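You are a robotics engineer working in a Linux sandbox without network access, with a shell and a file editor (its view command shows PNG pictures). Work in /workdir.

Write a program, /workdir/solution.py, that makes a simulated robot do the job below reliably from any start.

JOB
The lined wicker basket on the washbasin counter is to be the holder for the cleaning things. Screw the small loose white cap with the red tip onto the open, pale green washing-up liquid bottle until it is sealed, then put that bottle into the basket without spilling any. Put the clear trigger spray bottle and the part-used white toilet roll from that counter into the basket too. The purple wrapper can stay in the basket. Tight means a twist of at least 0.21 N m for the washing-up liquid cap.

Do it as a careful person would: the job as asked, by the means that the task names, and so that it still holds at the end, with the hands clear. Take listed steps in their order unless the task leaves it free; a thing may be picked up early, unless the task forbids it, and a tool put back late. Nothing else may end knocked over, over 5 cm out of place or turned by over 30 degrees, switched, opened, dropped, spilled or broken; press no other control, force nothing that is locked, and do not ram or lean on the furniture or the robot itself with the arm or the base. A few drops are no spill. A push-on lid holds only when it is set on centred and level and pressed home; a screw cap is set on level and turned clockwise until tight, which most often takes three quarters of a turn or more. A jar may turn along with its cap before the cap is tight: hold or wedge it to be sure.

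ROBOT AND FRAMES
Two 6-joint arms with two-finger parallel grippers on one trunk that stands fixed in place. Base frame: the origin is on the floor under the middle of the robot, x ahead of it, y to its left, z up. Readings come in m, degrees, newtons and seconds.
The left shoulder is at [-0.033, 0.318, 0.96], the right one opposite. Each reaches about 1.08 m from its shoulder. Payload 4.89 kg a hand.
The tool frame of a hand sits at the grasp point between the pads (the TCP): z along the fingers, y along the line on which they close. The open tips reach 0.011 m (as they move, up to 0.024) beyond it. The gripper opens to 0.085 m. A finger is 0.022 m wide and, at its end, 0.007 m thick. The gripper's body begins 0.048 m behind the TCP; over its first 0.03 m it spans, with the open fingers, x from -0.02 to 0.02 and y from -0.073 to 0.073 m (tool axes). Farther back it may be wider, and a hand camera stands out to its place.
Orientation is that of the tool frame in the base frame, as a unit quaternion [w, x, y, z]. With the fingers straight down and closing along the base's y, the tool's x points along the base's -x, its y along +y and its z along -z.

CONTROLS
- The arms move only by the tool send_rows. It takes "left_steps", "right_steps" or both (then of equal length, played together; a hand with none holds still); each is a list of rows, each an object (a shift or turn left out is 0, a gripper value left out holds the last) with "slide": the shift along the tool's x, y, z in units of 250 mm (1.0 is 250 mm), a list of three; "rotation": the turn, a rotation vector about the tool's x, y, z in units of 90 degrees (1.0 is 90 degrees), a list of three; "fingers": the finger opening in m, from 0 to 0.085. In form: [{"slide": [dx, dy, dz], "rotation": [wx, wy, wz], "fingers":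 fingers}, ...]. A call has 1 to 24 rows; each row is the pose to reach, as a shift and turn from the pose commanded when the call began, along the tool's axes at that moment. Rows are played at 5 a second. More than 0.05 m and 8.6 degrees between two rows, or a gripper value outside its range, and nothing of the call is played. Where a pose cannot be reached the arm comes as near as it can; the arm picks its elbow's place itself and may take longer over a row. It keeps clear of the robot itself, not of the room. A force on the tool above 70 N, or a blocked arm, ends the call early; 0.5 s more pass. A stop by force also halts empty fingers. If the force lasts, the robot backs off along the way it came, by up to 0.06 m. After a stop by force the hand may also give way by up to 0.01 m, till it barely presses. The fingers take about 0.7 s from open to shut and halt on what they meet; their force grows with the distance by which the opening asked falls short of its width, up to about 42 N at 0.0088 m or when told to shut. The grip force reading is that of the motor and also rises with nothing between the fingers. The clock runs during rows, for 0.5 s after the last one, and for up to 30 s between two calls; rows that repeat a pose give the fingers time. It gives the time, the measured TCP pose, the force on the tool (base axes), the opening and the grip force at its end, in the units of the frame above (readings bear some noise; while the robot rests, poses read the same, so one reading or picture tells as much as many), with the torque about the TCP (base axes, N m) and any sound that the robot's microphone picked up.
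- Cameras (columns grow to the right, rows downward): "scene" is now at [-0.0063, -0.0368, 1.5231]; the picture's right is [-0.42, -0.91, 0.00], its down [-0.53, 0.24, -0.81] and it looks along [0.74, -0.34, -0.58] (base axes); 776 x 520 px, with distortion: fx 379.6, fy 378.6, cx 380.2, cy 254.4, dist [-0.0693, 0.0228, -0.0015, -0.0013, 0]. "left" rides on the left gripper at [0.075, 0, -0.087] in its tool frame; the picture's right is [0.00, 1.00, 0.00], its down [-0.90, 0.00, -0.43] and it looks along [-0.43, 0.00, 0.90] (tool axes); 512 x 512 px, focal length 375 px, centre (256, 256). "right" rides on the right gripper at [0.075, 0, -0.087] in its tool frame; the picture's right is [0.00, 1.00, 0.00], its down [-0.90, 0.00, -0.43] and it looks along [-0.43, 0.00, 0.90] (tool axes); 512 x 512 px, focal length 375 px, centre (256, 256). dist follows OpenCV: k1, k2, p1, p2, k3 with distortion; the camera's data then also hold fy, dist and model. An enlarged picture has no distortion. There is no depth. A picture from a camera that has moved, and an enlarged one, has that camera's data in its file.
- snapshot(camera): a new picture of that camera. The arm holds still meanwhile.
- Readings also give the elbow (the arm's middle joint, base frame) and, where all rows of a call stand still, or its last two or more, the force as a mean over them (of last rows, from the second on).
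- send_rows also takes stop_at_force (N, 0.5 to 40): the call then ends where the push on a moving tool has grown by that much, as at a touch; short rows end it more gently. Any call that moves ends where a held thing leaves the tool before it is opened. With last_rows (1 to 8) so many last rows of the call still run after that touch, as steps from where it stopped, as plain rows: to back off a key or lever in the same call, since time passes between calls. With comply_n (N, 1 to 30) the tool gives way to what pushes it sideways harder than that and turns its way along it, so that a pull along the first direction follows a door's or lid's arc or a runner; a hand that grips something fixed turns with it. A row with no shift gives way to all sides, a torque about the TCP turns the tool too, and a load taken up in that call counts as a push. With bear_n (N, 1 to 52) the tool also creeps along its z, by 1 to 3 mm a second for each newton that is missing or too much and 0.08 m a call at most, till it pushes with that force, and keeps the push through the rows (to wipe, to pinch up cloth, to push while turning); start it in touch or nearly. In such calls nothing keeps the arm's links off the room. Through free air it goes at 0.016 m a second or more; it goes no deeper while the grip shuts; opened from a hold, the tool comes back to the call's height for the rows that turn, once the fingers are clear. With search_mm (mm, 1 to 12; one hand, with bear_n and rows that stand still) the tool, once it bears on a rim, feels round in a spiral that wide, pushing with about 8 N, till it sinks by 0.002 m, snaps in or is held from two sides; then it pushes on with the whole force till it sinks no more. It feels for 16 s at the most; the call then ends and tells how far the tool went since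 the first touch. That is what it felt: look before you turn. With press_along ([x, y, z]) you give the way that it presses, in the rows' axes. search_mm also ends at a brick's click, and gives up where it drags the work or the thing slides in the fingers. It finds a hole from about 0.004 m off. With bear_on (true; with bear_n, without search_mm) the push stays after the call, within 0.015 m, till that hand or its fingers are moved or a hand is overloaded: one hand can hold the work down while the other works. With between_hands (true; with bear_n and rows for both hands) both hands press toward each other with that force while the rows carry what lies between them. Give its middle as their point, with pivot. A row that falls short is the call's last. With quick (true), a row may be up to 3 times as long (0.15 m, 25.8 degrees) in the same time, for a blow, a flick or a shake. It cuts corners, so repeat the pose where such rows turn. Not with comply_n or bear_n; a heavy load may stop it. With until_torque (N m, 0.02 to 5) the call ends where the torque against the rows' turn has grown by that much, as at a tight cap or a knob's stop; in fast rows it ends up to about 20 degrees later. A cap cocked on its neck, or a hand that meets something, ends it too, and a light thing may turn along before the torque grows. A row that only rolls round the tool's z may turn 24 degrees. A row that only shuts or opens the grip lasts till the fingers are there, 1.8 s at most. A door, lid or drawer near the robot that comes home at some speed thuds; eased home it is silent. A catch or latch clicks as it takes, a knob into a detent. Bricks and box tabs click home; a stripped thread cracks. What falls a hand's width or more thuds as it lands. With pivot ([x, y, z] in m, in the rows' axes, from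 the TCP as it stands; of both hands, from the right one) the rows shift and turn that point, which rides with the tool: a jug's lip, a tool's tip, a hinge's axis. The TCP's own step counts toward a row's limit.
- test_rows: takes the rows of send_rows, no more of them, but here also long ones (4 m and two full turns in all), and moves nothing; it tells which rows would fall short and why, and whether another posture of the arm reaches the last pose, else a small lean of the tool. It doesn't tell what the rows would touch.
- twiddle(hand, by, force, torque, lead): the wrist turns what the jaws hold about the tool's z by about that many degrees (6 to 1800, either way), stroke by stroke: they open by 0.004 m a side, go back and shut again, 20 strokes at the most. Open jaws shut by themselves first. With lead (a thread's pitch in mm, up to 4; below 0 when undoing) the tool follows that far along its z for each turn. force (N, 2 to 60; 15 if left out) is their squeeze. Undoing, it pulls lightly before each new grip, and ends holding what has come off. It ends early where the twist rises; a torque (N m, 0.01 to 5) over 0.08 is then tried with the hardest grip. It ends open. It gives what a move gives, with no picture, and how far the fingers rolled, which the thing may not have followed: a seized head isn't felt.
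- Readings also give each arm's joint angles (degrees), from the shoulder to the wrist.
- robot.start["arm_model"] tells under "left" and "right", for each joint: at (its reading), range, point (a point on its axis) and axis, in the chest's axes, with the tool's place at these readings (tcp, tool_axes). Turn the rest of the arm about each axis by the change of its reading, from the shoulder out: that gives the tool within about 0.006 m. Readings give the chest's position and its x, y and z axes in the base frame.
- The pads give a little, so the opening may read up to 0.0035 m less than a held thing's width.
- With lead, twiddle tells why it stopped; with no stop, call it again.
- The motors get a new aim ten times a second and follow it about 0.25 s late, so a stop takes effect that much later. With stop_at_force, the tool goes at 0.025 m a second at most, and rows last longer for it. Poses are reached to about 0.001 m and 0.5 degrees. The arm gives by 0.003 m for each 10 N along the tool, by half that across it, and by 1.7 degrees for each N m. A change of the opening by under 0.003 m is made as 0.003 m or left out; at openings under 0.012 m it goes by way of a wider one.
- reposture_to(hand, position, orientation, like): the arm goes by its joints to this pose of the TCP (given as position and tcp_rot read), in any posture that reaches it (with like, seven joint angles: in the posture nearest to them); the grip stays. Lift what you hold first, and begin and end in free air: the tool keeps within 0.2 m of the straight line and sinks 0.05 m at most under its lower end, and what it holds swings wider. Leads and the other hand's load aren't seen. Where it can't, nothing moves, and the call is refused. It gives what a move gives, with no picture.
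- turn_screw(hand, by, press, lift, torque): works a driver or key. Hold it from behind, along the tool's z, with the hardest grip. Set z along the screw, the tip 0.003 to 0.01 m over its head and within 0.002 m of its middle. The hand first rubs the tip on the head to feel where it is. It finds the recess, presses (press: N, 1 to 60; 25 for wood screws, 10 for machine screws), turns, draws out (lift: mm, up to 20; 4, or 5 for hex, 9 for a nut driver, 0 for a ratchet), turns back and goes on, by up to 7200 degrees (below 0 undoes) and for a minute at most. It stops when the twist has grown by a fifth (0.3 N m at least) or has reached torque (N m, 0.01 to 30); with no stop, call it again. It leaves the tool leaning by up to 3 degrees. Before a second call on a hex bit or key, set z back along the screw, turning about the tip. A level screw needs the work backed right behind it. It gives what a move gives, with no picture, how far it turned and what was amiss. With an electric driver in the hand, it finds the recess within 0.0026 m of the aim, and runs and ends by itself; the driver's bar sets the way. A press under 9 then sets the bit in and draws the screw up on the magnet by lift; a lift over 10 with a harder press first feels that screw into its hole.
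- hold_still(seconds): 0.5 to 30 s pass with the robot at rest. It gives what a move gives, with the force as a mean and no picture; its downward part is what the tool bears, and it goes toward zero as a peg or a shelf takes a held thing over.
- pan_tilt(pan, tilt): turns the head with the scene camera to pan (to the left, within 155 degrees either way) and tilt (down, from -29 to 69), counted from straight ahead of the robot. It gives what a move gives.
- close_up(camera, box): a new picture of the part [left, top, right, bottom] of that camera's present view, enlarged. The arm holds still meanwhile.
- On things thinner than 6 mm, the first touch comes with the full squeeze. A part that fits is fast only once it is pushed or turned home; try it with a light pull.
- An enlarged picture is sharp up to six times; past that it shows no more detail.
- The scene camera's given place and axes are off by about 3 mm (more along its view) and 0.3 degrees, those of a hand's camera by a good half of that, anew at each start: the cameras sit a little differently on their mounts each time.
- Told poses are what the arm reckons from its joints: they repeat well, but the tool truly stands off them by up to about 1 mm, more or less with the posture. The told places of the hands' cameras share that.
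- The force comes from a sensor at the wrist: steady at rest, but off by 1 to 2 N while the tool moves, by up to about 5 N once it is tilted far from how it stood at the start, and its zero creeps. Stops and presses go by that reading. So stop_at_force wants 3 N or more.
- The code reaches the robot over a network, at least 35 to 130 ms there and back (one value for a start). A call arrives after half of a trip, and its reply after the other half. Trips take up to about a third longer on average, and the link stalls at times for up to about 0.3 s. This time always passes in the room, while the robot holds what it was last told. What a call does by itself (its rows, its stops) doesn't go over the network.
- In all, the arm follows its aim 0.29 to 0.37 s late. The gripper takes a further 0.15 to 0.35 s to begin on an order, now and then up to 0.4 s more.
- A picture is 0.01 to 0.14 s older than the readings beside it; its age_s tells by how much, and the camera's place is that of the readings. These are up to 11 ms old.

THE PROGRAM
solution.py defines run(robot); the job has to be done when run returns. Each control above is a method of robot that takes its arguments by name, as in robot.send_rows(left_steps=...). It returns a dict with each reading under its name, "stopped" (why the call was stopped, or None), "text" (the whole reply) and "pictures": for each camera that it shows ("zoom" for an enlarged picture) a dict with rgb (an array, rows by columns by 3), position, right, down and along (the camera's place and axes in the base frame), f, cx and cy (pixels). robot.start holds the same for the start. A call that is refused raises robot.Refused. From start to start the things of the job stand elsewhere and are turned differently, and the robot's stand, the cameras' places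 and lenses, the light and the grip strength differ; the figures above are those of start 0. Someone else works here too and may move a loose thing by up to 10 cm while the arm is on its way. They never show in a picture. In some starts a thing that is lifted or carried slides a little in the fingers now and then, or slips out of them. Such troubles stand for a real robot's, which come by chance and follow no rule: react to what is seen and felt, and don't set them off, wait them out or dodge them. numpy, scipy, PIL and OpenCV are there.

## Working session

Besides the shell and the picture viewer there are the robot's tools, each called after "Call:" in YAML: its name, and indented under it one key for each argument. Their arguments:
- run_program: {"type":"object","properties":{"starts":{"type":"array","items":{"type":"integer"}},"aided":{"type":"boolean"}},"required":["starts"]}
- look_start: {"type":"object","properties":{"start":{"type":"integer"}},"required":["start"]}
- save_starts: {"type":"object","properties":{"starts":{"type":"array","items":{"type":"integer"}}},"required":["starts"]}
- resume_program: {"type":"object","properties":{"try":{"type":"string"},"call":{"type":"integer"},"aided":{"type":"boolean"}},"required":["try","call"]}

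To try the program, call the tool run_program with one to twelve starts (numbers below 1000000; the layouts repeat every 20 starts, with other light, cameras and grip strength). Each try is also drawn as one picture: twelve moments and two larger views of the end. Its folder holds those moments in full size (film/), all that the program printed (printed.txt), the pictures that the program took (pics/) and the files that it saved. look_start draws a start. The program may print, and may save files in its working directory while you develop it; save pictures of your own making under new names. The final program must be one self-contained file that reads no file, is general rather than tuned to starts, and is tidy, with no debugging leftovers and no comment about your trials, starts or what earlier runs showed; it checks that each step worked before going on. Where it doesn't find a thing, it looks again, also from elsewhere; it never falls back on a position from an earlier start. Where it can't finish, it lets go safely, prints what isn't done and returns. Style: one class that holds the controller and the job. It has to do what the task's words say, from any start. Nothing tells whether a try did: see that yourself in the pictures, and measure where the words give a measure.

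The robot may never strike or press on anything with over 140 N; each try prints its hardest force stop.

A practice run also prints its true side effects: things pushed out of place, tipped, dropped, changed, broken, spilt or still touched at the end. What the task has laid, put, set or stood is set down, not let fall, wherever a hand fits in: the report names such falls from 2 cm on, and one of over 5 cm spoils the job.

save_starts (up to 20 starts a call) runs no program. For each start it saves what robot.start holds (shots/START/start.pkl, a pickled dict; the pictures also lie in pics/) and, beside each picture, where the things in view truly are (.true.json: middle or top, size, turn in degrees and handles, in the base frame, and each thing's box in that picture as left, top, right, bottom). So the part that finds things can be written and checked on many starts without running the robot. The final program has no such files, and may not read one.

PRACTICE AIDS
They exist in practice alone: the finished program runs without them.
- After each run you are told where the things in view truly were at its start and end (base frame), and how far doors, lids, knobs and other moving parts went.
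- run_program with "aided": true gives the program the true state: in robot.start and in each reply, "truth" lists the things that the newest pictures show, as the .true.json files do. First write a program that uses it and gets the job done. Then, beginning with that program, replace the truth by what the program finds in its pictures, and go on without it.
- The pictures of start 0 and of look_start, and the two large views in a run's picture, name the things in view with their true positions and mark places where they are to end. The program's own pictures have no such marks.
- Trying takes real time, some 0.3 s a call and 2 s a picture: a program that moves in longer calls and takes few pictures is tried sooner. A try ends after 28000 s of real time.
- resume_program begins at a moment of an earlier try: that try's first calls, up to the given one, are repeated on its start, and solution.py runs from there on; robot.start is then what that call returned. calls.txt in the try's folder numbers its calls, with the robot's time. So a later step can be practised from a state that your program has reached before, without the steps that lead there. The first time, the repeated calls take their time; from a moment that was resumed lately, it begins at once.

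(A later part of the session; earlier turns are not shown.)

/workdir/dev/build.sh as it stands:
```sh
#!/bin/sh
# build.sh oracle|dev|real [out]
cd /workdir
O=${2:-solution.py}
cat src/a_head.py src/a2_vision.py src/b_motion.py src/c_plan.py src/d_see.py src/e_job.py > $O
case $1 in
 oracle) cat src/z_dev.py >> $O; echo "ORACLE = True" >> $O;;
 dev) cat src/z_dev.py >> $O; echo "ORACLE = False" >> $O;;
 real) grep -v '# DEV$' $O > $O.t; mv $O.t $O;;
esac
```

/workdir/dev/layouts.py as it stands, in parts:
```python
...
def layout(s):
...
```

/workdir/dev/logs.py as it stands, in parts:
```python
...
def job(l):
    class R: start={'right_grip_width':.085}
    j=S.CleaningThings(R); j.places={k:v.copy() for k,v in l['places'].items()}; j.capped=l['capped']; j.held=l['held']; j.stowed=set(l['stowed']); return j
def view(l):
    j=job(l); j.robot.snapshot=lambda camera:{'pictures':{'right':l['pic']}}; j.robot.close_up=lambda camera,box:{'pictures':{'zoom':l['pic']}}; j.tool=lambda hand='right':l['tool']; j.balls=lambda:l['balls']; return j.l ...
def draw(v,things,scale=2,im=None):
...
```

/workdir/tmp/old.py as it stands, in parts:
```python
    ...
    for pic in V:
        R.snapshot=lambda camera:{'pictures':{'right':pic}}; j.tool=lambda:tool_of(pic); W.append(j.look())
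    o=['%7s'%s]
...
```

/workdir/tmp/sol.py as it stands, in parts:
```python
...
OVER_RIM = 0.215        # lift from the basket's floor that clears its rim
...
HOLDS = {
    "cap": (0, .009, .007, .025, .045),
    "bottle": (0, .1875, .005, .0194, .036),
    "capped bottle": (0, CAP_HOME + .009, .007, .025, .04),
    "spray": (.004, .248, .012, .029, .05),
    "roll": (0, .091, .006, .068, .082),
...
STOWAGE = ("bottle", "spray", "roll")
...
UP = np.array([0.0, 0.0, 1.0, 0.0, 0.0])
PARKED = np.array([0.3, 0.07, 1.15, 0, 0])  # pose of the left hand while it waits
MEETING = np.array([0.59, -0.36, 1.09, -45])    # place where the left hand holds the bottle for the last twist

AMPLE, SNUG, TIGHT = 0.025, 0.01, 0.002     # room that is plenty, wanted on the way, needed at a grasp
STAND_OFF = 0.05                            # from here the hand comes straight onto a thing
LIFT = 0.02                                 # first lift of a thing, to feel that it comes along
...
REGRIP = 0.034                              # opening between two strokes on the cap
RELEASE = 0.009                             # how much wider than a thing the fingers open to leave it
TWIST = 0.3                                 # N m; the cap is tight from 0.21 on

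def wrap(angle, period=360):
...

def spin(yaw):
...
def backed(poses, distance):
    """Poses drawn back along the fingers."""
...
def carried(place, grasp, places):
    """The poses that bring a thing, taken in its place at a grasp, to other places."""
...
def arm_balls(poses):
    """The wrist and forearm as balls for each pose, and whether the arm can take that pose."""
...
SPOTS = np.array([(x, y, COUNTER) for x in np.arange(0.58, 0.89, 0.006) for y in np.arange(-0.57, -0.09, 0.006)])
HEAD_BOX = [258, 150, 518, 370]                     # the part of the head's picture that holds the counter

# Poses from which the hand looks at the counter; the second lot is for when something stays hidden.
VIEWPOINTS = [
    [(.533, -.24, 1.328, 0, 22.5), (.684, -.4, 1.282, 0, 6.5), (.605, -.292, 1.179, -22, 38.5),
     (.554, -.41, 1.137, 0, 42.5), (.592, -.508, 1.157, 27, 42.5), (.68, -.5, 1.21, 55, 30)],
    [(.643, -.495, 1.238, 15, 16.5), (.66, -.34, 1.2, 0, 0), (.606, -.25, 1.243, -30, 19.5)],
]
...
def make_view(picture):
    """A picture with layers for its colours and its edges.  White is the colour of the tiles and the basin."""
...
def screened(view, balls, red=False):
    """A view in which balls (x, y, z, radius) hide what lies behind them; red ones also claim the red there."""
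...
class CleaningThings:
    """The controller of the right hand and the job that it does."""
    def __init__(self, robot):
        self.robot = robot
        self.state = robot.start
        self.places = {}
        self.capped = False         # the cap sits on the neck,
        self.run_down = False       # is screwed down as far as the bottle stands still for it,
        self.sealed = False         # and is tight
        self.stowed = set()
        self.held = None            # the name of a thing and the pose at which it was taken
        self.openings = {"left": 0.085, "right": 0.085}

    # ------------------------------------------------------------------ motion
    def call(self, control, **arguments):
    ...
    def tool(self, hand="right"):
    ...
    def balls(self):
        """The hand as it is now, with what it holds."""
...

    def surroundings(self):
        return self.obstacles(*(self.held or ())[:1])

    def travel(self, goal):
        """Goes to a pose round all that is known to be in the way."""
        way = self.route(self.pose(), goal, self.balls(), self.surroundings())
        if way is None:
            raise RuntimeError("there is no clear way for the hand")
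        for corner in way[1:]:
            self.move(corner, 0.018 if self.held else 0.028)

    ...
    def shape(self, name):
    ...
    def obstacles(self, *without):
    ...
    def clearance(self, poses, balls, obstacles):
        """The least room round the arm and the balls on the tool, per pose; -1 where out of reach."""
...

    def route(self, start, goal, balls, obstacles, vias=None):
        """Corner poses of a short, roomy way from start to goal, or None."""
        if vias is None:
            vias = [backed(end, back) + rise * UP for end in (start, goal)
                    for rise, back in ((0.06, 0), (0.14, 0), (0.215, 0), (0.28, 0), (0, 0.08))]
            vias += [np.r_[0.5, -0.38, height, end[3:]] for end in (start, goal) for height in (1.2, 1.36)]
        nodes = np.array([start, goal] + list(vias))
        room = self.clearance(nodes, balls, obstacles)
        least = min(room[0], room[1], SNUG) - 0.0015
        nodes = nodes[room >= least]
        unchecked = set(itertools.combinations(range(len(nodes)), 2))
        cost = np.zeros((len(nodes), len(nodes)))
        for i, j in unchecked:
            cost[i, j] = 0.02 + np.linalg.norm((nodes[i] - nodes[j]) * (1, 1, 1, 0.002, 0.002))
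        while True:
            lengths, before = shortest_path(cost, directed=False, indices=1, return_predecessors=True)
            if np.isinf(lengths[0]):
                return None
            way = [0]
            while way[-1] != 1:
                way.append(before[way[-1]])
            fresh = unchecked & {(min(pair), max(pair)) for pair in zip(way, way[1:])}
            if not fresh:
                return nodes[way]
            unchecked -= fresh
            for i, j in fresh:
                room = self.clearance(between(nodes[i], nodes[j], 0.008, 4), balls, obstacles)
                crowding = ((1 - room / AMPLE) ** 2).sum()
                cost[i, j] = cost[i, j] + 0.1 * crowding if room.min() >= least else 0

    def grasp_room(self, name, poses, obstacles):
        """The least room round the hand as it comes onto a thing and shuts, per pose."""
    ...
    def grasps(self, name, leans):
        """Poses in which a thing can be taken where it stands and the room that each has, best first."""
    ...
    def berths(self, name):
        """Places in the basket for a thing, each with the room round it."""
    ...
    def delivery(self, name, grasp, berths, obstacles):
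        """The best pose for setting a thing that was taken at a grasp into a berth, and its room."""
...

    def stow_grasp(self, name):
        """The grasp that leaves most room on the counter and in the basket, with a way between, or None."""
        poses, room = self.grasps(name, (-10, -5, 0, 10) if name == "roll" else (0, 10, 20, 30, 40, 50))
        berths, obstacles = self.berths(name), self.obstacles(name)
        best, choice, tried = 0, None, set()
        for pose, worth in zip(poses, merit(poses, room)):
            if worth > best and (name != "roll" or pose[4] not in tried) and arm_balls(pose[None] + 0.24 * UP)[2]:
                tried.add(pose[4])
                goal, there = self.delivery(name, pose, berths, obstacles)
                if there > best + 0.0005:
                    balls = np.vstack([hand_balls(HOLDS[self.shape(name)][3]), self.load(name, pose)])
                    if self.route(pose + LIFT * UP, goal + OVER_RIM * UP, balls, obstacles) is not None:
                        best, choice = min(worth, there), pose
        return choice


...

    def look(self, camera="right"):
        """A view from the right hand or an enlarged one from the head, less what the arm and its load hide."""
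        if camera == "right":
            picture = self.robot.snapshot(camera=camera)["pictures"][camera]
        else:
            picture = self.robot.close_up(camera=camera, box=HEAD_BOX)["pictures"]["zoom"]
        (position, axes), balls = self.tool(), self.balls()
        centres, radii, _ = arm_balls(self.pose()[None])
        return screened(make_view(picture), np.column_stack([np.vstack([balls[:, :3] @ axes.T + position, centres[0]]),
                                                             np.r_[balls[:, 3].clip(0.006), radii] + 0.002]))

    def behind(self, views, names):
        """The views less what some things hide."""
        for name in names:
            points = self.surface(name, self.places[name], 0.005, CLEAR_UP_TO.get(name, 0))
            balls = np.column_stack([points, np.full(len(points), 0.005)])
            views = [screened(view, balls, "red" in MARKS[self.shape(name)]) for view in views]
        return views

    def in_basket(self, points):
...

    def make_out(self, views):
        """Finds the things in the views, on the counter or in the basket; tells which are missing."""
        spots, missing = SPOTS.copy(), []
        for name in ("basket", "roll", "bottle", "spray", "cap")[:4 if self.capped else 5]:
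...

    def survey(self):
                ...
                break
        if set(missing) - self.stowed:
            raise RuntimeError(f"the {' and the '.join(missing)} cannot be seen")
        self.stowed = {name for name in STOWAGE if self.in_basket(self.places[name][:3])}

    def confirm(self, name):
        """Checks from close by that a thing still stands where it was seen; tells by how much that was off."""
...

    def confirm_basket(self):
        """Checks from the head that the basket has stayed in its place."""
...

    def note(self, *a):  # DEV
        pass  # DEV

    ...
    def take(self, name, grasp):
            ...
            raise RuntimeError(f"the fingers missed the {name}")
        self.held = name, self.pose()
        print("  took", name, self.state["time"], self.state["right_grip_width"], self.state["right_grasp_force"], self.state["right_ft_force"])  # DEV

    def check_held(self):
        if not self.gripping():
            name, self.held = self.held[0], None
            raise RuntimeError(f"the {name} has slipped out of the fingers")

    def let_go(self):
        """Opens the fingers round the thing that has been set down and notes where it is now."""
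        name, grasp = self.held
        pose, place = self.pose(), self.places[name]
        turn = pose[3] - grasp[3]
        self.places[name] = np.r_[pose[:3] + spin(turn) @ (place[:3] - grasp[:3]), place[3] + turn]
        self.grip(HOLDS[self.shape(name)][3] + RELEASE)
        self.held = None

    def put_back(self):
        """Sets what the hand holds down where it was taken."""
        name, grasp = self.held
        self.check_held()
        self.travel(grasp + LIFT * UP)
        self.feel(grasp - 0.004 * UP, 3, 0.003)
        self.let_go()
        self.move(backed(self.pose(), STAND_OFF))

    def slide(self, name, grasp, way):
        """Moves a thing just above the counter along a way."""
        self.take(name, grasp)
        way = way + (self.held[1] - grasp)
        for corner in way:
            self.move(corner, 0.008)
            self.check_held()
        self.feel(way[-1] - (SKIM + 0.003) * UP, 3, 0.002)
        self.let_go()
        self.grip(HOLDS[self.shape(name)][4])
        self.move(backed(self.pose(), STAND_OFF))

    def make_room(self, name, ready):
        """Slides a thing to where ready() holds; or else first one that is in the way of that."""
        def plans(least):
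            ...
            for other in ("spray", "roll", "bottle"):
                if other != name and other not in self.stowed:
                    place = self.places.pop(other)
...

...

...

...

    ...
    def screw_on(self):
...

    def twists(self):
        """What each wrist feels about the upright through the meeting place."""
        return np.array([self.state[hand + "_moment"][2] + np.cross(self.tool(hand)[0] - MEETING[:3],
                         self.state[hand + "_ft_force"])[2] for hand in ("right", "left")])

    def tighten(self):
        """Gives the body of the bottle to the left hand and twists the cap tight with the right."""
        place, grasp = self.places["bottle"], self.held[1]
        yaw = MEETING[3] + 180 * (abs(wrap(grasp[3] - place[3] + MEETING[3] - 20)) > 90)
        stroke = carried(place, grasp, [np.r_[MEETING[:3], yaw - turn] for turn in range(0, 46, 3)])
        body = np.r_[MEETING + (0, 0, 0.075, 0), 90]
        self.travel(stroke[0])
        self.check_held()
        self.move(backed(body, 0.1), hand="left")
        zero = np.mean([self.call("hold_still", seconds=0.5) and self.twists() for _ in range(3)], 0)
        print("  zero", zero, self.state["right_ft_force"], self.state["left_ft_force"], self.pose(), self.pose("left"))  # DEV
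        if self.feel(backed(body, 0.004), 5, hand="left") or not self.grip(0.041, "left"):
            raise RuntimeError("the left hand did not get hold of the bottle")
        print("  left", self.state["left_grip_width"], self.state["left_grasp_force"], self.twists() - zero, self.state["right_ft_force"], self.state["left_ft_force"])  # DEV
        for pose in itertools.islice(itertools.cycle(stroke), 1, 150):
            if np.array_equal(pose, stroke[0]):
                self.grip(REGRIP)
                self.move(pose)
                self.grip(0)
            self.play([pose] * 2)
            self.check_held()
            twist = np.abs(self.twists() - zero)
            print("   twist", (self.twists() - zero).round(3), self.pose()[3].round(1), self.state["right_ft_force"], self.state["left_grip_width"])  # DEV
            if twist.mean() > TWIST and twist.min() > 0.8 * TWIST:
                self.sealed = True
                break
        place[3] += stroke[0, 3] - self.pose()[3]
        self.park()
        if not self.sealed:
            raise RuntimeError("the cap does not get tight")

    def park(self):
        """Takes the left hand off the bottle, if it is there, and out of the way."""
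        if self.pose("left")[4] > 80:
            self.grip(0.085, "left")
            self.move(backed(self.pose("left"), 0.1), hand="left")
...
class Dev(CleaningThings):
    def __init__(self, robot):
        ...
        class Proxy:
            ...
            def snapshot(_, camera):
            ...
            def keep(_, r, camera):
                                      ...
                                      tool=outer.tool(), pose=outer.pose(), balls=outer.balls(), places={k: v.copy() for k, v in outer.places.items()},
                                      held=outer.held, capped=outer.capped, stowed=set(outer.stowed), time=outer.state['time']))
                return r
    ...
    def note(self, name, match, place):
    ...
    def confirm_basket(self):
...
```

```bash
cd /workdir; cp -r src tmp/src_ctx3; python - <<'E'
import re
def sub(f,a,b):
    s=open(f).read(); assert s.count(a)==1,(f,a,s.count(a)); open(f,'w').write(s.replace(a,b))
sub('src/a_head.py','MEETING = np.array([0.59, -0.36, 1.09, -45])','MEETING = np.array([0.59, -0.36, 1.12, -45])')
sub('src/a_head.py','TWIST = 0.3  ','TWIST = 0.32 ')
sub('src/a2_vision.py',"HEAD_BOX = [258, 150, 518, 370]                     # the part of the head's picture that holds the counter\n","")
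sub('src/b_motion.py','''        self.stowed = set()
        self.held = None            # the name of a thing and the pose at which it was taken
''','''        self.held = None            # the name of a thing and the pose at which it was taken
        self.trail = []             # the poses through which that thing has been carried
''')
sub('src/b_motion.py','''        for corner in way[1:]:
            self.move(corner, 0.018 if self.held else 0.028)''','''        for start, corner in zip(way, way[1:]):
            self.trail.append(start)
            self.move(corner, 0.018 if self.held else 0.028)''')
sub('src/b_motion.py','''    def surroundings(self):
        return self.obstacles(*(self.held or ())[:1])

''','')
sub('src/b_motion.py','self.balls(), self.surroundings())','self.balls(), self.obstacles(*(self.held or ())[:1]))')
s=open('src/d_see.py').read()
a=s.index('    def look('); b=s.index('        (position, axes), balls')
s=s[:a]+'''    def look(self):
        """A view from the right hand, less what the hand and its load hide."""
        view = make_view(self.robot.snapshot(camera="right")["pictures"]["right"])
        (position, axes), balls = self.tool(), self.balls()
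        return screened(view, np.column_stack([balls[:, :3] @ axes.T + position, balls[:, 3].clip(0.006) + 0.002]))

'''+s[s.index('    def behind('):]
a=s.index('    def confirm_basket('); b=s.index('    def note(')
s=s[:a]+s[b:]
s=s.replace('''        if set(missing) - self.stowed:
            raise RuntimeError(f"the {' and the '.join(missing)} cannot be seen")
        self.stowed = {name for name in STOWAGE if self.in_basket(self.places[name][:3])}
''','''        if not all(map(self.stowed, missing)):
            raise RuntimeError(f"the {' and the '.join(missing)} cannot be seen")
''')
s=s.replace('''    def make_out(''','''    def stowed(self, name):
        return name in STOWAGE and {name, "basket"} <= set(self.places) and self.in_basket(self.places[name][:3])

    def make_out(''')
open('src/d_see.py','w').write(s)

s=open('src/e_job.py').read()
s=s.replace('''        self.held = name, self.pose()
''','''        self.held, self.trail = (name, self.pose()), []
''')
a=s.index('    def check_held('); b=s.index('    def make_room(')
s=s[:a]+'''    def check_held(self):
        if not self.gripping():
            raise RuntimeError(f"the {self.held[0]} has slipped out of the fingers")

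    def let_go(self):
        """Opens the fingers and notes where the thing that they held has been left."""
        name, grasp = self.held
        pose, place = self.pose(), self.places[name]
        place[:2] = pose[:2] + (spin(pose[3] - grasp[3]) @ (place[:3] - grasp[:3]))[:2]
        place[3] += pose[3] - grasp[3]
        self.grip(HOLDS[self.shape(name)][3] + RELEASE)
        self.held = None

    def set_down(self):
        """Lowers what the hand holds until it stands, and leaves it there."""
        name, grasp = self.held
        if self.gripping():
            self.feel(self.pose() + (grasp[2] - 0.004 - self.pose()[2]) * UP, 3, 0.002)
        self.let_go()
        self.grip(HOLDS[self.shape(name)][4])
        self.move(backed(self.pose(), STAND_OFF))

    def put_back(self):
        """Carries what the hand holds back the way it came."""
        while self.trail and self.gripping():
            self.move(self.trail.pop(), 0.018)
        self.set_down()

    def slide(self, name, grasp, way):
        """Moves a thing just above the counter along a way."""
        self.take(name, grasp)
        for corner in way + (self.held[1] - grasp):
            self.move(corner, 0.008)
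            self.check_held()
        self.set_down()

'''+s[b:]
s=s.replace('other not in self.stowed','not self.stowed(other)')
a=s.index('    def twists('); 
s=s[:a]+'''    def twists(self):
        """What each wrist feels about the upright through the meeting place."""
        return np.array([self.state[hand + "_moment"][2] + np.cross(self.tool(hand)[0] - MEETING[:3],
                         self.state[hand + "_ft_force"])[2] for hand in ("right", "left")])

    def twist_stroke(self, stroke, zero):
        """Turns the cap by small steps and takes it anew at the first; tells whether it got tight."""
        for pose in stroke[1:]:
            self.play([pose] * 2)
            twist = (self.twists() - zero) * (1, -1)
            print("   twist", twist.round(3), self.pose()[3].round(1), self.state["right_ft_force"], self.state["left_grip_width"])  # DEV
            tight = self.gripping() and twist.mean() > TWIST and twist.min() > 0.75 * TWIST
            if tight:
                break
        self.grip(REGRIP)
        self.move(stroke[0])
        self.grip(0)
        print("  regrip", self.state["right_grip_width"], self.state["left_grip_width"], self.state["right_ft_force"], self.state["left_ft_force"])  # DEV
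        return tight

    def tighten(self):
        """Gives the body of the bottle to the left hand and twists the cap tight with the right."""
        place, grasp = self.places["bottle"], self.held[1]
        yaw = MEETING[3] + 180 * (abs(wrap(grasp[3] - place[3] + MEETING[3] - 45)) > 90)
        stroke = carried(place, grasp, [np.r_[MEETING[:3], yaw - turn] for turn in range(0, 46, 3)])
        body = np.r_[MEETING + (0, 0, 0.075, 0), 90]
        self.travel(stroke[0])
        self.check_held()
        self.move(backed(body, 0.1), hand="left")
        if self.feel(backed(body, 0.004), 5, hand="left"):
            raise RuntimeError("the left hand met something on its way round the bottle")
        zero = np.mean([self.call("hold_still", seconds=0.5) and self.twists() for _ in range(3)], 0)
        print("  zero", zero, self.state["right_ft_force"], self.state["left_ft_force"], self.pose(), self.pose("left"))  # DEV
        if not self.grip(0.041, "left"):
            self.run_down = False
            raise RuntimeError("the bottle has not come along with its cap")
        print("  left", self.state["left_grip_width"], self.state["left_grasp_force"], self.twists() - zero, self.state["right_ft_force"], self.state["left_ft_force"])  # DEV
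        self.sealed = any(self.twist_stroke(stroke, zero) for _ in range(10))
        self.park()
        if not self.sealed:
            raise RuntimeError("the cap does not get tight")

    def park(self):
        """Takes the left hand off the bottle, if it is there, and out of the way."""
        if self.pose("left")[4] > 80:
            self.grip(0.085, "left")
            self.move(backed(self.pose("left"), 0.1), hand="left")
        if np.linalg.norm(self.pose("left")[:3] - PARKED[:3]) > 0.01:
            self.move(PARKED, hand="left")

    def stow(self, name):
        grasp = self.stow_grasp(name)
        print("  grasp", name, grasp)  # DEV
        if grasp is None:
            return self.make_room(name, lambda: len(self.grasps(name, (10, 30))[0]) and self.stow_grasp(name) is not None)
        self.take(name, grasp)
        self.move(self.pose() + LIFT * UP, 0.008)
        print("  lifted", self.state["right_grip_width"], self.state["right_grasp_force"], self.state["right_ft_force"])  # DEV
        self.check_held()
        if name == "bottle" and not self.sealed:
            self.tighten()
        goal, room = self.delivery(name, self.held[1], self.berths(name), self.obstacles(name))
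        print("  goal", round(room, 4), goal)  # DEV
        if room < -0.002:
            raise RuntimeError(f"the hand has no room in the basket for the {name}")
        self.travel(goal + OVER_RIM * UP)
        self.check_held()
        self.feel(goal - (0 if name == "roll" else 0.012) * UP, 5)
        print("  down", self.pose() - goal, self.state["right_ft_force"], self.state["right_grip_width"])  # DEV
        if self.gripping() and self.pose()[2] > goal[2] + 0.018:
            self.move(goal + OVER_RIM * UP, 0.012)
            raise RuntimeError(f"the {name} was held up on its way into the basket")
        self.let_go()
        self.move(self.pose() + 0.06 * UP, 0.008)

    def undone(self):
        steps = [] if self.sealed else ["the cap is not screwed tight"]
        return steps + [f"the {name} is not in the basket" for name in STOWAGE if not self.stowed(name)]

    def run(self):
        troubles = 0
        for round_ in range(40):
            try:
                self.park()
                if self.held:
                    self.put_back()
                if troubles > 8 or round_ > 24:
                    break
                self.survey()
                if not self.undone():
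                    break
                if not self.run_down:
                    self.screw_on()
                else:
                    self.stow(next(name for name in STOWAGE if not (self.sealed and self.stowed(name))))
            except (RuntimeError, self.robot.Refused) as trouble:
                print("Trouble:", trouble)
                print("Trouble at", self.state["time"], self.pose().round(3))  # DEV
                troubles += 1
        print("Not done: " + "; ".join(self.undone()) if self.undone() else "Done.")


def run(robot):
    CleaningThings(robot).run()
'''
open('src/e_job.py','w').write(s)
s=open('src/z_dev.py').read()
s=s.replace("stowed=set(outer.stowed), ","")
a=s.index('    def confirm_basket('); b=s.index('    def confirm(self')
s=s[:a]+s[b:]
open('src/z_dev.py','w').write(s)
s=open('dev/logs.py').read()
s=s.replace("; j.stowed=set(l['stowed'])","").replace("j.look('scene' if l.get('tag')=='head' else 'right')","j.look()")
open('dev/logs.py','w').write(s)
E
cat > dev/fake.py <<'E'
"""kinematic stand-in for the robot, to try the planning offline"""
import sys,time,numpy as np
sys.path.insert(0,'/workdir/dev'); sys.path.insert(0,'/workdir/tmp')
import sol as S
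from layouts import layout
np.set_printoptions(precision=3,suppress=True,linewidth=160)
class J(S.CleaningThings):
    def __init__(s,places):
        class R:
            start={'right_grip_width':.085,'right_grasp_force':0,'right_ft_force':0,'time':0}
            class Refused(Exception): pass
        super().__init__(R); s.places=places; s.p=np.array([0.3965,-0.396,1.28,0,0.]); s.log=[]
    def pose(s,hand='right'): return s.p.copy()
    def move(s,g,step=0,hand='right'):
        if hand=='right': s.p=np.array(g,float)
    def park(s): pass
    def play(s,poses,**k): s.p=np.array(poses[-1])
    def confirm(s,n): return np.zeros(5)
    def feel(s,g,f,step=0):
        s.p=np.array(g,float)
        if s.held and s.held[0]=='cap': s.p[2]+=.005; return True
        if s.held: s.p[2]+=.004 if f==3 else .012*(s.held[0]!='roll'); return True
        return False
    def gripping(s,hand='right'): return True
    def grip(s,o):
        s.state['right_grip_width']=o; return True
    def take(s,name,grasp):
        hold=s.shape(name)
        s.grip(S.HOLDS[hold][4]); s.travel(S.backed(grasp,S.STAND_OFF)); s.p=grasp.copy(); s.grip(S.HOLDS[hold][3]); s.held=name,grasp.copy(); s.trail=[]
        s.log.append('%s h%d l%d r%.0f'%(hold[:8],grasp[3],grasp[4],1000*s.grasp_room(name,grasp[None],s.obstacles(name))[0]))
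    def let_go(s):
        n=s.held[0]; super().let_go(); s.log[-1]+='>h%d r%.0f'%(s.p[3],1000*s.clearance(s.p,s.balls(),s.obstacles(n))[0])
        if s.stowed(n): s.places[n][2]=S.COUNTER+.011
        else: s.log[-1]+=' at %s'%s.places[n][:2]
    def survey(s):
        for p in S.VIEWPOINTS[0]: s.travel(np.array(p,float))
    def screw_down(s,a,b):
        s.log.append('arc %d..%d'%(a,b)); s.run_down=True; s.grip(.04); s.p=S.backed(s.p,.05)
    def tighten(s):
        place, grasp = s.places["bottle"], s.held[1]
        yaw = S.MEETING[3] + 180 * (abs(S.wrap(grasp[3] - place[3] + S.MEETING[3] - 45)) > 90)
        stroke = S.carried(place, grasp, [np.r_[S.MEETING[:3], yaw - turn] for turn in range(0, 46, 3)])
        s.travel(stroke[0]); s.sealed=True; s.log[-1]+=' m%d%s'%(stroke[0,3],'' if S.arm_balls(stroke)[2].all() else '!')
def places_of(n):
    T=layout(n); P={k:np.array([*t['centre'][:2],S.COUNTER,t['yaw']],float) for k,t in T.items() if k!='trigger'}
    P['basket'][3]=S.wrap(P['basket'][3],180); P['cap']=np.array([.62,-.48,S.COUNTER,0]); return P
def trial(P,tag):
    j=J(P); t=time.time(); out=[]
    S.print=lambda *a,**k: out.append(' '.join(map(str,a))) if 'Trouble:' in str(a[0]) else None
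    j.run(); print(tag,'%.0fs'%(time.time()-t),'OK' if not j.undone() else 'FAIL',' | '.join(j.log[:9]),set(out) or '',flush=True)
if __name__=='__main__':
    for n in map(int,sys.argv[1:]): trial(places_of(n),n)
E
dev/build.sh dev tmp/sol.py; (OMP_NUM_THREADS=1 python dev/fake.py 0 1 2 3 4 5 6 7 8 9 > tmp/f1.txt 2>&1 &  OMP_NUM_THREADS=1 python dev/fake.py 10 11 12 13 14 15 16 17 18 19 > tmp/f2.txt 2>&1; wait); cat tmp/f1.txt tmp/f2.txt
```

```text
0 10s OK cap h-10 l0 r16 | arc 50..-40 | capped b h10 l20 r22 m95>h-30 r17 | spray h5 l20 r25>h8 r25 | roll h60 l10 r13>h-1 r6 
1 124s FAIL spray h75 l0 r25>h75 r25 at [ 0.75 -0.39] | bottle h20 l20 r9>h20 r10 at [ 0.825 -0.45 ] | cap h100 l0 r18 | arc 50..-40 | capped b h60 l30 r6>h60 r23 at [ 0.825 -0.45 ] | capped b h60 l30 r6>h60 r23 at [ 0.825 -0.45 ] | capped b h60 l30 r6>h60 r23 at [ 0.825 -0.45 ] | capped b h60 l30 r6>h60 r23 at [ 0.825 -0.45 ] | capped b h60 l30 r6>h60 r23 at [ 0.825 -0.45 ] {'Trouble: there is no clear way for the hand'}
2 33s OK spray h14 l0 r25>h14 r25 at [ 0.735 -0.45 ] | bottle h-30 l20 r10>h-30 r14 at [ 0.825 -0.375] | cap h-40 l0 r15 | arc 50..-20 | capped b h-30 l30 r17 m34>h80 r25 | spray h14 l30 r25>h11 r25 | roll h10 l10 r20>h10 r6 
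3 11s OK cap h-10 l0 r16 | arc 50..-40 | capped b h-50 l30 r18 m35>h65 r25 | spray h-8 l30 r25>h3 r25 | roll h0 l10 r18>h-5 r6 
4 10s OK cap h30 l0 r6 | arc 50..-40 | capped b h-60 l20 r25 m60>h95 r25 | spray h14 l20 r25>h0 r25 | roll h0 l10 r25>h0 r6 
5 8s OK cap h-40 l0 r19 | arc 110..20 | capped b h-50 l20 r19 m35>h70 r24 | spray h14 l20 r25>h0 r25 | roll h50 l10 r18>h2 r6 
6 18s OK spray h14 l0 r25>h14 r25 at [ 0.735 -0.45 ] | bottle h-30 l20 r15>h-30 r14 at [ 0.825 -0.375] | cap h50 l0 r10 | arc 50..-20 | capped b h-40 l20 r19 m3>h35 r20 | spray h14 l20 r25>h-13 r25 | roll h0 l10 r25>h-13 r6 
7 12s OK cap h50 l0 r13 | arc 50..-40 | capped b h-10 l20 r18 m129>h8 r18 | spray h-15 l30 r25>h12 r25 | roll h0 l10 r15>h3 r6 
8 11s OK cap h-40 l0 r21 | arc 110..20 | capped b h-60 l30 r20 m25>h63 r22 | spray h14 l40 r25>h3 r25 | roll h0 l10 r25>h4 r6 
9 14s OK spray h14 l0 r25>h14 r25 at [ 0.75 -0.45] | bottle h-30 l20 r9>h-30 r15 at [ 0.825 -0.375] | cap h-40 l0 r8 | arc 50..0 | capped b h-30 l20 r12 m88>h-37 r8 | spray h14 l20 r25>h0 r25 | roll h20 l10 r21>h1 r6 
10 11s OK cap h-40 l0 r20 | arc 110..20 | capped b h-50 l20 r19 m35>h70 r24 | spray h14 l20 r25>h0 r25 | roll h30 l10 r15>h2 r6 
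11 13s OK bottle h0 l10 r22>h0 r21 at [ 0.825 -0.345] | cap h-30 l0 r9 | arc 50..-40 | capped b h-40 l20 r17 m4>h50 r20 | spray h18 l30 r25>h1 r25 | roll h0 l10 r25>h1 r6 
12 11s OK cap h-50 l0 r15 | arc 110..20 | capped b h-50 l20 r19 m35>h70 r24 | spray h14 l20 r25>h0 r25 | roll h30 l10 r15>h1 r6 
13 10s OK cap h50 l0 r10 | arc 110..20 | capped b h-50 l20 r19 m35>h70 r24 | spray h14 l20 r25>h0 r25 | roll h20 l10 r19>h0 r6 
14 14s OK bottle h-20 l20 r15>h-20 r14 at [ 0.825 -0.36 ] | cap h-40 l0 r17 | arc 50..-40 | capped b h-60 l30 r17 m-20>h25 r18 | spray h-65 l20 r25>h8 r25 | roll h30 l10 r19>h2 r6 
15 11s OK cap h30 l0 r6 | arc 110..20 | capped b h-50 l20 r19 m35>h78 r24 | spray h14 l20 r25>h8 r25 | roll h0 l10 r25>h8 r6 
16 10s OK cap h-50 l0 r20 | arc 110..20 | capped b h-50 l20 r19 m35>h80 r24 | spray h14 l20 r25>h10 r25 | roll h30 l10 r19>h9 r6 
17 11s OK cap h130 l0 r12 | arc 110..20 | capped b h-50 l20 r19 m35>h-9 r25 | spray h14 l40 r25>h99 r25 | roll h20 l0 r20>h92 r5 
18 10s OK cap h-60 l0 r9 | arc 110..20 | capped b h-50 l20 r19 m35>h70 r24 | spray h14 l20 r25>h0 r25 | roll h20 l10 r16>h-1 r6 
19 12s OK bottle h0 l20 r18>h0 r25 at [ 0.825 -0.375] | cap h50 l0 r5 | arc 50..-40 | capped b h20 l20 r25 m100>h-25 r17 | spray h-8 l20 r25>h0 r25 | roll h10 l10 r16>h-1 r6 
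```

```bash
cd /workdir; python - <<'E'
def sub(f,a,b):
    s=open(f).read(); assert s.count(a)==1,(f,a,s.count(a)); open(f,'w').write(s.replace(a,b))
sub('src/c_plan.py','''    def stow_grasp(self, name):''','''    def last_stroke(self, grasp):
        """The poses in which the cap is twisted at the meeting place, if the bottle is taken at a grasp."""
        place = self.places["bottle"]
        yaw = MEETING[3] + 180 * (abs(wrap(grasp[3] - place[3] + MEETING[3] - 45)) > 90)
        return carried(place, grasp, [np.r_[MEETING[:3], yaw - turn] for turn in range(0, 46, 3)])

    def stow_grasp(self, name):''')
sub('src/c_plan.py','''                    if self.route(pose + LIFT * UP, goal + OVER_RIM * UP, balls, obstacles) is not None:
''','''                    meeting = [] if self.sealed else [self.last_stroke(pose)[0]]
                    stops = [pose + LIFT * UP] + meeting + [goal + OVER_RIM * UP]
                    if all(self.route(*leg, balls, obstacles) is not None for leg in zip(stops, stops[1:])):
''')
sub('src/e_job.py','''        place, grasp = self.places["bottle"], self.held[1]
        yaw = MEETING[3] + 180 * (abs(wrap(grasp[3] - place[3] + MEETING[3] - 45)) > 90)
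        stroke = carried(place, grasp, [np.r_[MEETING[:3], yaw - turn] for turn in range(0, 46, 3)])
        body = np.r_[MEETING + (0, 0, 0.075, 0), 90]
''','''        stroke, body = self.last_stroke(self.held[1]), np.r_[MEETING + (0, 0, 0.075, 0), 90]
''')
sub('src/e_job.py','''        if name == "bottle" and not self.sealed:
''','''        if not self.sealed:
''')
sub('src/b_motion.py','''        way = self.route(self.pose(), goal, self.balls(), self.obstacles(*(self.held or ())[:1]))
        if way is None:
''','''        start, balls, obstacles = self.pose(), self.balls(), self.obstacles(*(self.held or ())[:1])
        way = self.route(start, goal, balls, obstacles)
        if way is None:
            vias = [np.r_[x, y, z, end[3:]] for end in (start, goal) for x, y in (end[:2], *DETOURS)
                    for z in (end[2] + 0.03, 1.2, 1.28, 1.34)]
            way = self.route(start, goal, balls, obstacles, vias, TIGHT)
        if way is None:
''')
sub('src/c_plan.py','obstacles, vias=None):','obstacles, vias=None, wanted=SNUG):')
sub('src/c_plan.py','min(room[0], room[1], SNUG)','min(room[0], room[1], wanted)')
sub('src/a_head.py','''
AMPLE, SNUG''','''DETOURS = list(itertools.product((0.52, 0.63, 0.74), (-0.5, -0.39, -0.28)))

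AMPLE, SNUG''')
s=open('dev/fake.py').read()
a=s.index('        place, grasp = s.places'); b=s.index('        s.travel(stroke[0])')
s=s[:a]+'        stroke=s.last_stroke(s.held[1])\n'+s[b:]
open('dev/fake.py','w').write(s)
E
dev/build.sh dev tmp/sol.py; dev/build.sh oracle; OMP_NUM_THREADS=1 python dev/fake.py 1 7
```

```text
1 56s OK spray h75 l0 r25>h75 r25 at [ 0.75 -0.39] | bottle h20 l20 r9>h20 r10 at [ 0.825 -0.45 ] | cap h100 l0 r18 | arc 50..-40 | capped b h-10 l30 r10 m33>h78 r19 | spray h75 l40 r14>h0 r25 | roll h30 l10 r15>h1 r6 
7 12s OK cap h50 l0 r13 | arc 50..-40 | capped b h-10 l20 r18 m129>h8 r18 | spray h-15 l30 r25>h12 r25 | roll h0 l10 r15>h3 r6 
```

```bash
cd /workdir; dev/build.sh dev
```

```text
(no output)
```

Call:
run_program:
  starts: [300,301,307,309]
  aided: true

```text
start 300: the program ran to its end; ended at 354 s after 160 calls; force stops 0; side effects: none; picture: runs/023_start300/film.png
truly, at the start (base frame, m): washing-up liquid bottle middle [0.817, -0.377, 0.944], turned -130.0 degrees; lined wicker basket middle [0.707, -0.226, 0.948], turned -180.0 degrees; glass cleaner spray middle [0.769, -0.48, 0.978], turned 5.0 degrees; part-used toilet roll middle [0.667, -0.372, 0.896], turned -179.0 degrees; dark teal towel middle [0.494, 0.343, 1.288], its own corners [[0.61, 0.317, 0.894], [0.386, 0.372, 0.886], [0.362, 0.341, 1.283], [0.593, 0.292, 1.274]], 7% lying open; red spray trigger middle [0.729, -0.484, 1.068], turned to -0.0 degrees (shut 0.0, open 22.0); heater cord middle [0.304, -0.848, 1.34]
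truly, at the end (base frame, m): washing-up liquid bottle middle [0.757, -0.182, 0.956], turned -170.0 degrees; lined wicker basket middle [0.707, -0.226, 0.948], turned -180.0 degrees; glass cleaner spray middle [0.737, -0.263, 0.99], turned 8.0 degrees; part-used toilet roll middle [0.656, -0.231, 0.911], turned 125.0 degrees; red spray trigger middle [0.698, -0.269, 1.08], turned to -0.0 degrees (shut 0.0, open 22.0); hot tap knob middle [0.826, -0.733, 1.096], turned to 0.0 degrees (shut 0.0, open 90.0); washing-up liquid cap middle [0.758, -0.179, 1.059], turned -70.0 degrees; dark teal towel middle [0.494, 0.343, 1.288], its own corners [[0.61, 0.317, 0.894], [0.386, 0.372, 0.886], [0.362, 0.341, 1.283], [0.593, 0.292, 1.274]], 7% lying open; hand soap pump middle [0.804, -0.828, 1.039], slid to -0.0 (shut 0.0, open 0.012); purple toilet roll pack middle [0.714, -0.234, 0.866]
truly, parts that move: red spray trigger turns from 0 (shut) to 22 (open) degrees: -0 at the start, -0 to -0 on the way, -0 at the end; blue tap lever turns from 0 (shut) to 90 (open) degrees: 0 at the start, 0 to 0 on the way, 0 at the end; hot tap knob turns from 0 (shut) to 90 (open) degrees: 0 at the start, 0 to 0 on the way, 0 at the end; hand soap pump slides from 0 (shut) to 12 (open) mm: -0 at the start, -0 to -0 on the way, -0 at the end
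  taps 3 [-0.0004 -0.0011 -0.01  ] [ 0.8152 -0.379   1.057  49.6955  0.4008]
Done.

start 301: the program ran to its end; ended at 983 s after 455 calls; force stops 0; side effects: none; picture: runs/023_start301/film.png
truly, at the start (base frame, m): washing-up liquid bottle middle [0.87, -0.422, 0.944], turned -88.0 degrees; lined wicker basket middle [0.707, -0.226, 0.948], turned 180.0 degrees; glass cleaner spray middle [0.775, -0.445, 0.978], turned -105.0 degrees; part-used toilet roll middle [0.665, -0.4, 0.896], turned 137.0 degrees; dark teal towel middle [0.494, 0.342, 1.288], its own corners [[0.611, 0.316, 0.894], [0.387, 0.371, 0.885], [0.362, 0.341, 1.284], [0.593, 0.292, 1.274]], 7% lying open
truly, at the end (base frame, m): washing-up liquid bottle middle [0.755, -0.189, 0.956], turned -10.0 degrees; lined wicker basket middle [0.707, -0.226, 0.948], turned 180.0 degrees; glass cleaner spray middle [0.756, -0.264, 0.99], turned 180.0 degrees; part-used toilet roll middle [0.663, -0.232, 0.91], turned 177.0 degrees; red spray trigger middle [0.796, -0.264, 1.079], turned to -0.0 degrees (shut 0.0, open 22.0); hot tap knob middle [0.826, -0.733, 1.096], turned to 0.0 degrees (shut 0.0, open 90.0); washing-up liquid cap middle [0.756, -0.188, 1.059], turned -56.0 degrees; dark teal towel middle [0.494, 0.342, 1.288], its own corners [[0.611, 0.316, 0.894], [0.387, 0.371, 0.885], [0.362, 0.341, 1.284], [0.593, 0.292, 1.274]], 7% lying open; hand soap pump middle [0.803, -0.828, 1.039], slid to -0.0 (shut 0.0, open 0.012); purple toilet roll pack middle [0.708, -0.234, 0.866]
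truly, parts that move: red spray trigger turns from 0 (shut) to 22 (open) degrees: -0 at the start, -0 to -0 on the way, -0 at the end; blue tap lever turns from 0 (shut) to 90 (open) degrees: 0 at the start, 0 to 0 on the way, 0 at the end; hot tap knob turns from 0 (shut) to 90 (open) degrees: 0 at the start, 0 to 0 on the way, 0 at the end; hand soap pump slides from 0 (shut) to 12 (open) mm: -0 at the start, -0 to -0 on the way, -0 at the end
  taps 3 [-0.0005 -0.0016 -0.0098] [ 0.8243 -0.4528  1.057  50.4146 -0.0976]
Trouble: the hand was held up on its way (stopped in row 13 (right hand): the arm was blocked (hand on something outside); the commanded pose is now the measured one)
Trouble at 481.8 [ 0.74  -0.397  1.322 74.815 40.005]
Trouble: the hand was held up on its way (stopped in row 13 (right hand): the arm was blocked (hand on something outside); the commanded pose is now the measured one)
Trouble at 534.6 [ 0.739 -0.399  1.32  75.08  39.689]
Trouble: the hand was held up on its way (stopped in row 13 (right hand): the arm was blocked (hand on something outside); the commanded pose is now the measured one)
Trouble at 588.4 [ 0.738 -0.397  1.321 74.746 39.536]
Trouble: the hand was held up on its way (stopped in row 13 (right hand): the arm was blocked (hand on something outside); the commanded pose is now the measured one)
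Trouble at 644.3 [ 0.74  -0.396  1.32  75.312 39.959]
Trouble: the hand was held up on its way (stopped in row 13 (right hand): the arm was blocked (hand on something outside); the commanded pose is now the measured one)
Trouble at 696.5 [ 0.746 -0.4    1.332 75.111 40.307]
Trouble: the hand was held up on its way (stopped in row 13 (right hand): the arm was blocked (hand on something outside); the commanded pose is now the measured one)
Trouble at 744.6 [ 0.746 -0.398  1.333 74.925 39.967]
Trouble: the hand was held up on its way (stopped in row 13 (right hand): the arm was blocked (hand on something outside); the commanded pose is now the measured one)
Trouble at 791.9 [ 0.746 -0.394  1.337 74.898 40.409]
Trouble: the hand was held up on its way (stopped in row 13 (right hand): the arm was blocked (hand on something outside); the commanded pose is now the measured one)
Trouble at 840.3 [ 0.742 -0.394  1.338 74.807 39.785]
Done.

start 307: the program ran to its end; ended at 376 s after 186 calls; force stops 0; side effects: none; picture: runs/023_start307/film.png
truly, at the start (base frame, m): washing-up liquid bottle middle [0.766, -0.378, 0.944], turned 176.0 degrees; lined wicker basket middle [0.738, -0.228, 0.948], turned 4.0 degrees; glass cleaner spray middle [0.789, -0.473, 0.978], turned -15.0 degrees; part-used toilet roll middle [0.614, -0.392, 0.896], turned -27.0 degrees; dark teal towel middle [0.494, 0.342, 1.288], its own corners [[0.611, 0.316, 0.894], [0.387, 0.371, 0.885], [0.361, 0.341, 1.284], [0.593, 0.293, 1.274]], 7% lying open; red spray trigger middle [0.751, -0.463, 1.068], turned to -0.0 degrees (shut 0.0, open 22.0)
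truly, at the end (base frame, m): washing-up liquid bottle middle [0.784, -0.183, 0.955], turned -176.0 degrees; lined wicker basket middle [0.738, -0.228, 0.948], turned 4.0 degrees; glass cleaner spray middle [0.774, -0.265, 0.99], turned 12.0 degrees; part-used toilet roll middle [0.686, -0.228, 0.909], turned -18.0 degrees; red spray trigger middle [0.735, -0.275, 1.079], turned to -0.0 degrees (shut 0.0, open 22.0); hot tap knob middle [0.826, -0.733, 1.096], turned to 0.0 degrees (shut 0.0, open 90.0); dark teal towel middle [0.494, 0.342, 1.288], its own corners [[0.611, 0.316, 0.894], [0.387, 0.371, 0.885], [0.361, 0.341, 1.284], [0.593, 0.293, 1.274]], 7% lying open; washing-up liquid cap middle [0.784, -0.183, 1.058], turned -80.0 degrees; hand soap pump middle [0.804, -0.828, 1.039], slid to -0.0 (shut 0.0, open 0.012); purple toilet roll pack middle [0.754, -0.214, 0.88]; hand soap bottle middle [0.808, -0.835, 0.963], turned -149.0 degrees
truly, parts that move: red spray trigger turns from 0 (shut) to 22 (open) degrees: -0 at the start, -0 to -0 on the way, -0 at the end; blue tap lever turns from 0 (shut) to 90 (open) degrees: 0 at the start, 0 to 0 on the way, 0 at the end; hot tap knob turns from 0 (shut) to 90 (open) degrees: 0 at the start, 0 to 0 on the way, 0 at the end; hand soap pump slides from 0 (shut) to 12 (open) mm: -0 at the start, -0 to -0 on the way, -0 at the end
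  taps 17 [ 0.0031  0.0021 -0.0045] [ 0.7671 -0.3754  1.0635 50.0546 -0.2562]
Done.

start 309: the program ran to its end; ended at 480 s after 228 calls; force stops 0; side effects: none; picture: runs/023_start309/film.png
truly, at the start (base frame, m): washing-up liquid bottle middle [0.867, -0.428, 0.944], turned -162.0 degrees; lined wicker basket middle [0.707, -0.226, 0.948], turned -180.0 degrees; glass cleaner spray middle [0.758, -0.443, 0.978], turned -166.0 degrees; part-used toilet roll middle [0.613, -0.401, 0.896], turned 27.0 degrees; dark teal towel middle [0.494, 0.343, 1.288], its own corners [[0.611, 0.316, 0.894], [0.387, 0.372, 0.885], [0.361, 0.341, 1.284], [0.593, 0.292, 1.274]], 7% lying open
truly, at the end (base frame, m): washing-up liquid bottle middle [0.753, -0.189, 0.956], turned -17.0 degrees; lined wicker basket middle [0.707, -0.226, 0.948], turned -180.0 degrees; glass cleaner spray middle [0.757, -0.261, 0.99], turned -180.0 degrees; part-used toilet roll middle [0.655, -0.227, 0.911], turned 5.0 degrees; hot tap knob middle [0.826, -0.733, 1.096], turned to 0.0 degrees (shut 0.0, open 90.0); red spray trigger middle [0.797, -0.26, 1.079], turned to -0.0 degrees (shut 0.0, open 22.0); washing-up liquid cap middle [0.754, -0.187, 1.059], turned 70.0 degrees; dark teal towel middle [0.494, 0.343, 1.288], its own corners [[0.611, 0.316, 0.894], [0.387, 0.372, 0.885], [0.361, 0.341, 1.284], [0.593, 0.292, 1.274]], 7% lying open; hand soap pump middle [0.804, -0.828, 1.039], slid to -0.0 (shut 0.0, open 0.012); purple toilet roll pack middle [0.709, -0.239, 0.866]; hand soap bottle middle [0.808, -0.835, 0.963], turned -149.0 degrees
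truly, parts that move: red spray trigger turns from 0 (shut) to 22 (open) degrees: -0 at the start, -0 to -0 on the way, -0 at the end; blue tap lever turns from 0 (shut) to 90 (open) degrees: 0 at the start, 0 to 0 on the way, 0 at the end; hot tap knob turns from 0 (shut) to 90 (open) degrees: 0 at the start, 0 to 0 on the way, 0 at the end; hand soap pump slides from 0 (shut) to 12 (open) mm: -0 at the start, -0 to -0 on the way, -0 at the end
  taps 6 [ 0.0008 -0.0009 -0.0097] [ 0.8225 -0.3624  1.0572 50.0543 -0.0622]
  TILT roll 4 [0.655, -0.227, 0.911] 468.4
  TILT roll 4 [0.655, -0.227, 0.911] 471.2
  TILT roll 4 [0.655, -0.227, 0.911] 473.8
  TILT roll 4 [0.655, -0.227, 0.911] 475.8
  TILT roll 4 [0.655, -0.227, 0.911] 478.0
  TILT roll 4 [0.655, -0.227, 0.911] 480.4
Done.
```

```bash
cd /workdir; grep -v survey runs/023_start301/full.txt | cut -c1-170 | sed -n 1,60p; ls runs/023_start301/film; grep -n "blocked" runs/023_start301/calls.txt | head -3
```

```text
  arc None
   confirm:spray spray m0.28 [ 0.774 -0.445] err -0.7 0.5 y0
  took spray 58.9 0.0258 40.9 [0.5, 0.7, 1.0]
  arc None
   confirm:spray spray m0.28 [ 0.753 -0.404] err 0.1 0.4 y0
  took spray 113.5 0.0258 40.4 [1.1, 0.3, 1.7]
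  arc None
   confirm:spray spray m0.28 [ 0.753 -0.397] err 0.1 0.3 y0
  took spray 162.7 0.0258 40.5 [0.6, -0.3, 0.8]
  arc None
   confirm:bottle bottle m0.41 [ 0.872 -0.422] err 1.5 0.2 y-2
  took bottle 211.0 0.0182 24.5 [0.4, 0.0, 0.5]
  arc (np.int64(50), np.int64(-40))
   confirm:cap cap m0.25 [ 0.619 -0.482]
  took cap 259.8 0.0243 41.3 [0.5, 0.0, 0.2]
   confirm:bottle bottle m0.14 [ 0.825 -0.451] err -0.2 -0.2 y-2
  taps 3 [-0.0005 -0.0016 -0.0098] [ 0.8243 -0.4528  1.057  50.4146 -0.0976]
  stroke 90 [  0.8253  -0.4531   1.0545 -40.2402   0.0682] False 41.0
  stroke 180 [  0.8249  -0.4528   1.0541 -39.7704   0.2546] False 41.2
  stroke 253 [  0.8259  -0.452    1.0537 -22.9571   0.1351] True 40.5
  grasp bottle [  0.8163  -0.4493   1.0514 -10.      30.    ]
   confirm:bottle bottle m0.57 [ 0.826 -0.452] err 1.3 -0.8 y-2
  took bottle 368.9 0.0247 40.4 [0.4, -0.4, 0.8]
  lifted 0.0247 40.6 [0.3, 0.1, -2.3]
  zero [0.0141 0.0503] [0.2, 0.1, -2.2] [-2.6, 1.1, -0.3] [ 0.5822 -0.3651  1.3233 38.5466 29.8549] [  0.5866  -0.3572   1.1957 -45.0776  90.    ]
  left 0.0441 20.0 [-0.0141  0.0612] [2.3, 0.2, -1.5] [-5.1, 0.4, -0.1]
   twist [0.155 0.15 ] 36.3 [0.9, 2.1, -0.4] 0.0441
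   twist [0.236 0.241] 32.7 [1.5, 0.8, 0.2] 0.0441
   twist [0.3   0.273] 29.9 [0.3, 0.9, -0.9] 0.0437
   twist [0.313 0.271] 26.7 [1.4, 1.0, -0.6] 0.0437
   twist [0.303 0.314] 23.7 [0.8, 0.7, 0.7] 0.0437
   twist [0.356 0.352] 21.0 [0.7, 1.4, -1.0] 0.0437
  regrip 0.0247 0.0437 [0.6, 0.1, 0.7] [-2.3, 0.5, -0.4]
  goal 0.0179 [ 0.7528 -0.1975  1.0619 73.7258 30.0402]
  down [ 0.0001 -0.001   0.0009  0.0607  0.1223] [0.7, 0.0, 1.0] 0.0247
  grasp spray [ 0.7468 -0.4017  1.1052 75.     40.    ]
   confirm:spray spray m0.29 [ 0.75  -0.391] err -0.2 0.1 y0
  took spray 474.8 0.0258 40.7 [0.4, -0.9, 0.5]
  lifted 0.0258 40.1 [1.2, 0.3, -2.4]
  goal 0.0166 [ 0.7437 -0.2617  1.1161 -0.1032 40.1001]
Trouble: the hand was held up on its way (stopped in row 13 (right hand): the arm was blocked (hand on something outside); the commanded pose is now the measured one)
Trouble at 481.8 [ 0.74  -0.397  1.322 74.815 40.005]
  grasp spray [ 0.7459 -0.4016  1.1052 75.     40.    ]
   confirm:spray spray m0.30 [ 0.748 -0.391] err 0.4 -0.3 y0
  took spray 528.0 0.0258 41.2 [1.1, -0.1, 0.1]
  lifted 0.0258 40.9 [0.2, -0.7, -2.8]
  goal 0.0166 [ 0.743  -0.2619  1.1165  0.0198 39.8536]
Trouble: the hand was held up on its way (stopped in row 13 (right hand): the arm was blocked (hand on something outside); the commanded pose is now the measured one)
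Trouble at 534.6 [ 0.739 -0.399  1.32  75.08  39.689]
  grasp spray [ 0.7475 -0.4011  1.1052 75.     40.    ]
   confirm:spray spray m0.29 [ 0.75  -0.391] err -0.4 0.2 y0
  took spray 581.7 0.0258 41.1 [1.0, -0.4, 0.4]
  lifted 0.0258 41.0 [1.0, -0.4, -3.2]
  goal 0.0166 [ 0.7431 -0.2612  1.1158 -0.3083 39.5553]
Trouble: the hand was held up on its way (stopped in row 13 (right hand): the arm was blocked (hand on something outside); the commanded pose is now the measured one)
Trouble at 588.4 [ 0.738 -0.397  1.321 74.746 39.536]
  grasp spray [ 0.7472 -0.3998  1.1052 75.     40.    ]
   confirm:spray spray m0.30 [ 0.749 -0.39 ] err -1.2 0.0 y0
  took spray 637.7 0.0258 41.0 [0.4, -0.6, 0.2]
  lifted 0.0258 40.2 [0.6, 0.0, -3.1]
00_0s.png
01_50s.png
02_75s.png
03_133s.png
04_185s.png
05_238s.png
06_297s.png
07_380s.png
08_475s.png
09_665s.png
10_826s.png
11_983s.png
```

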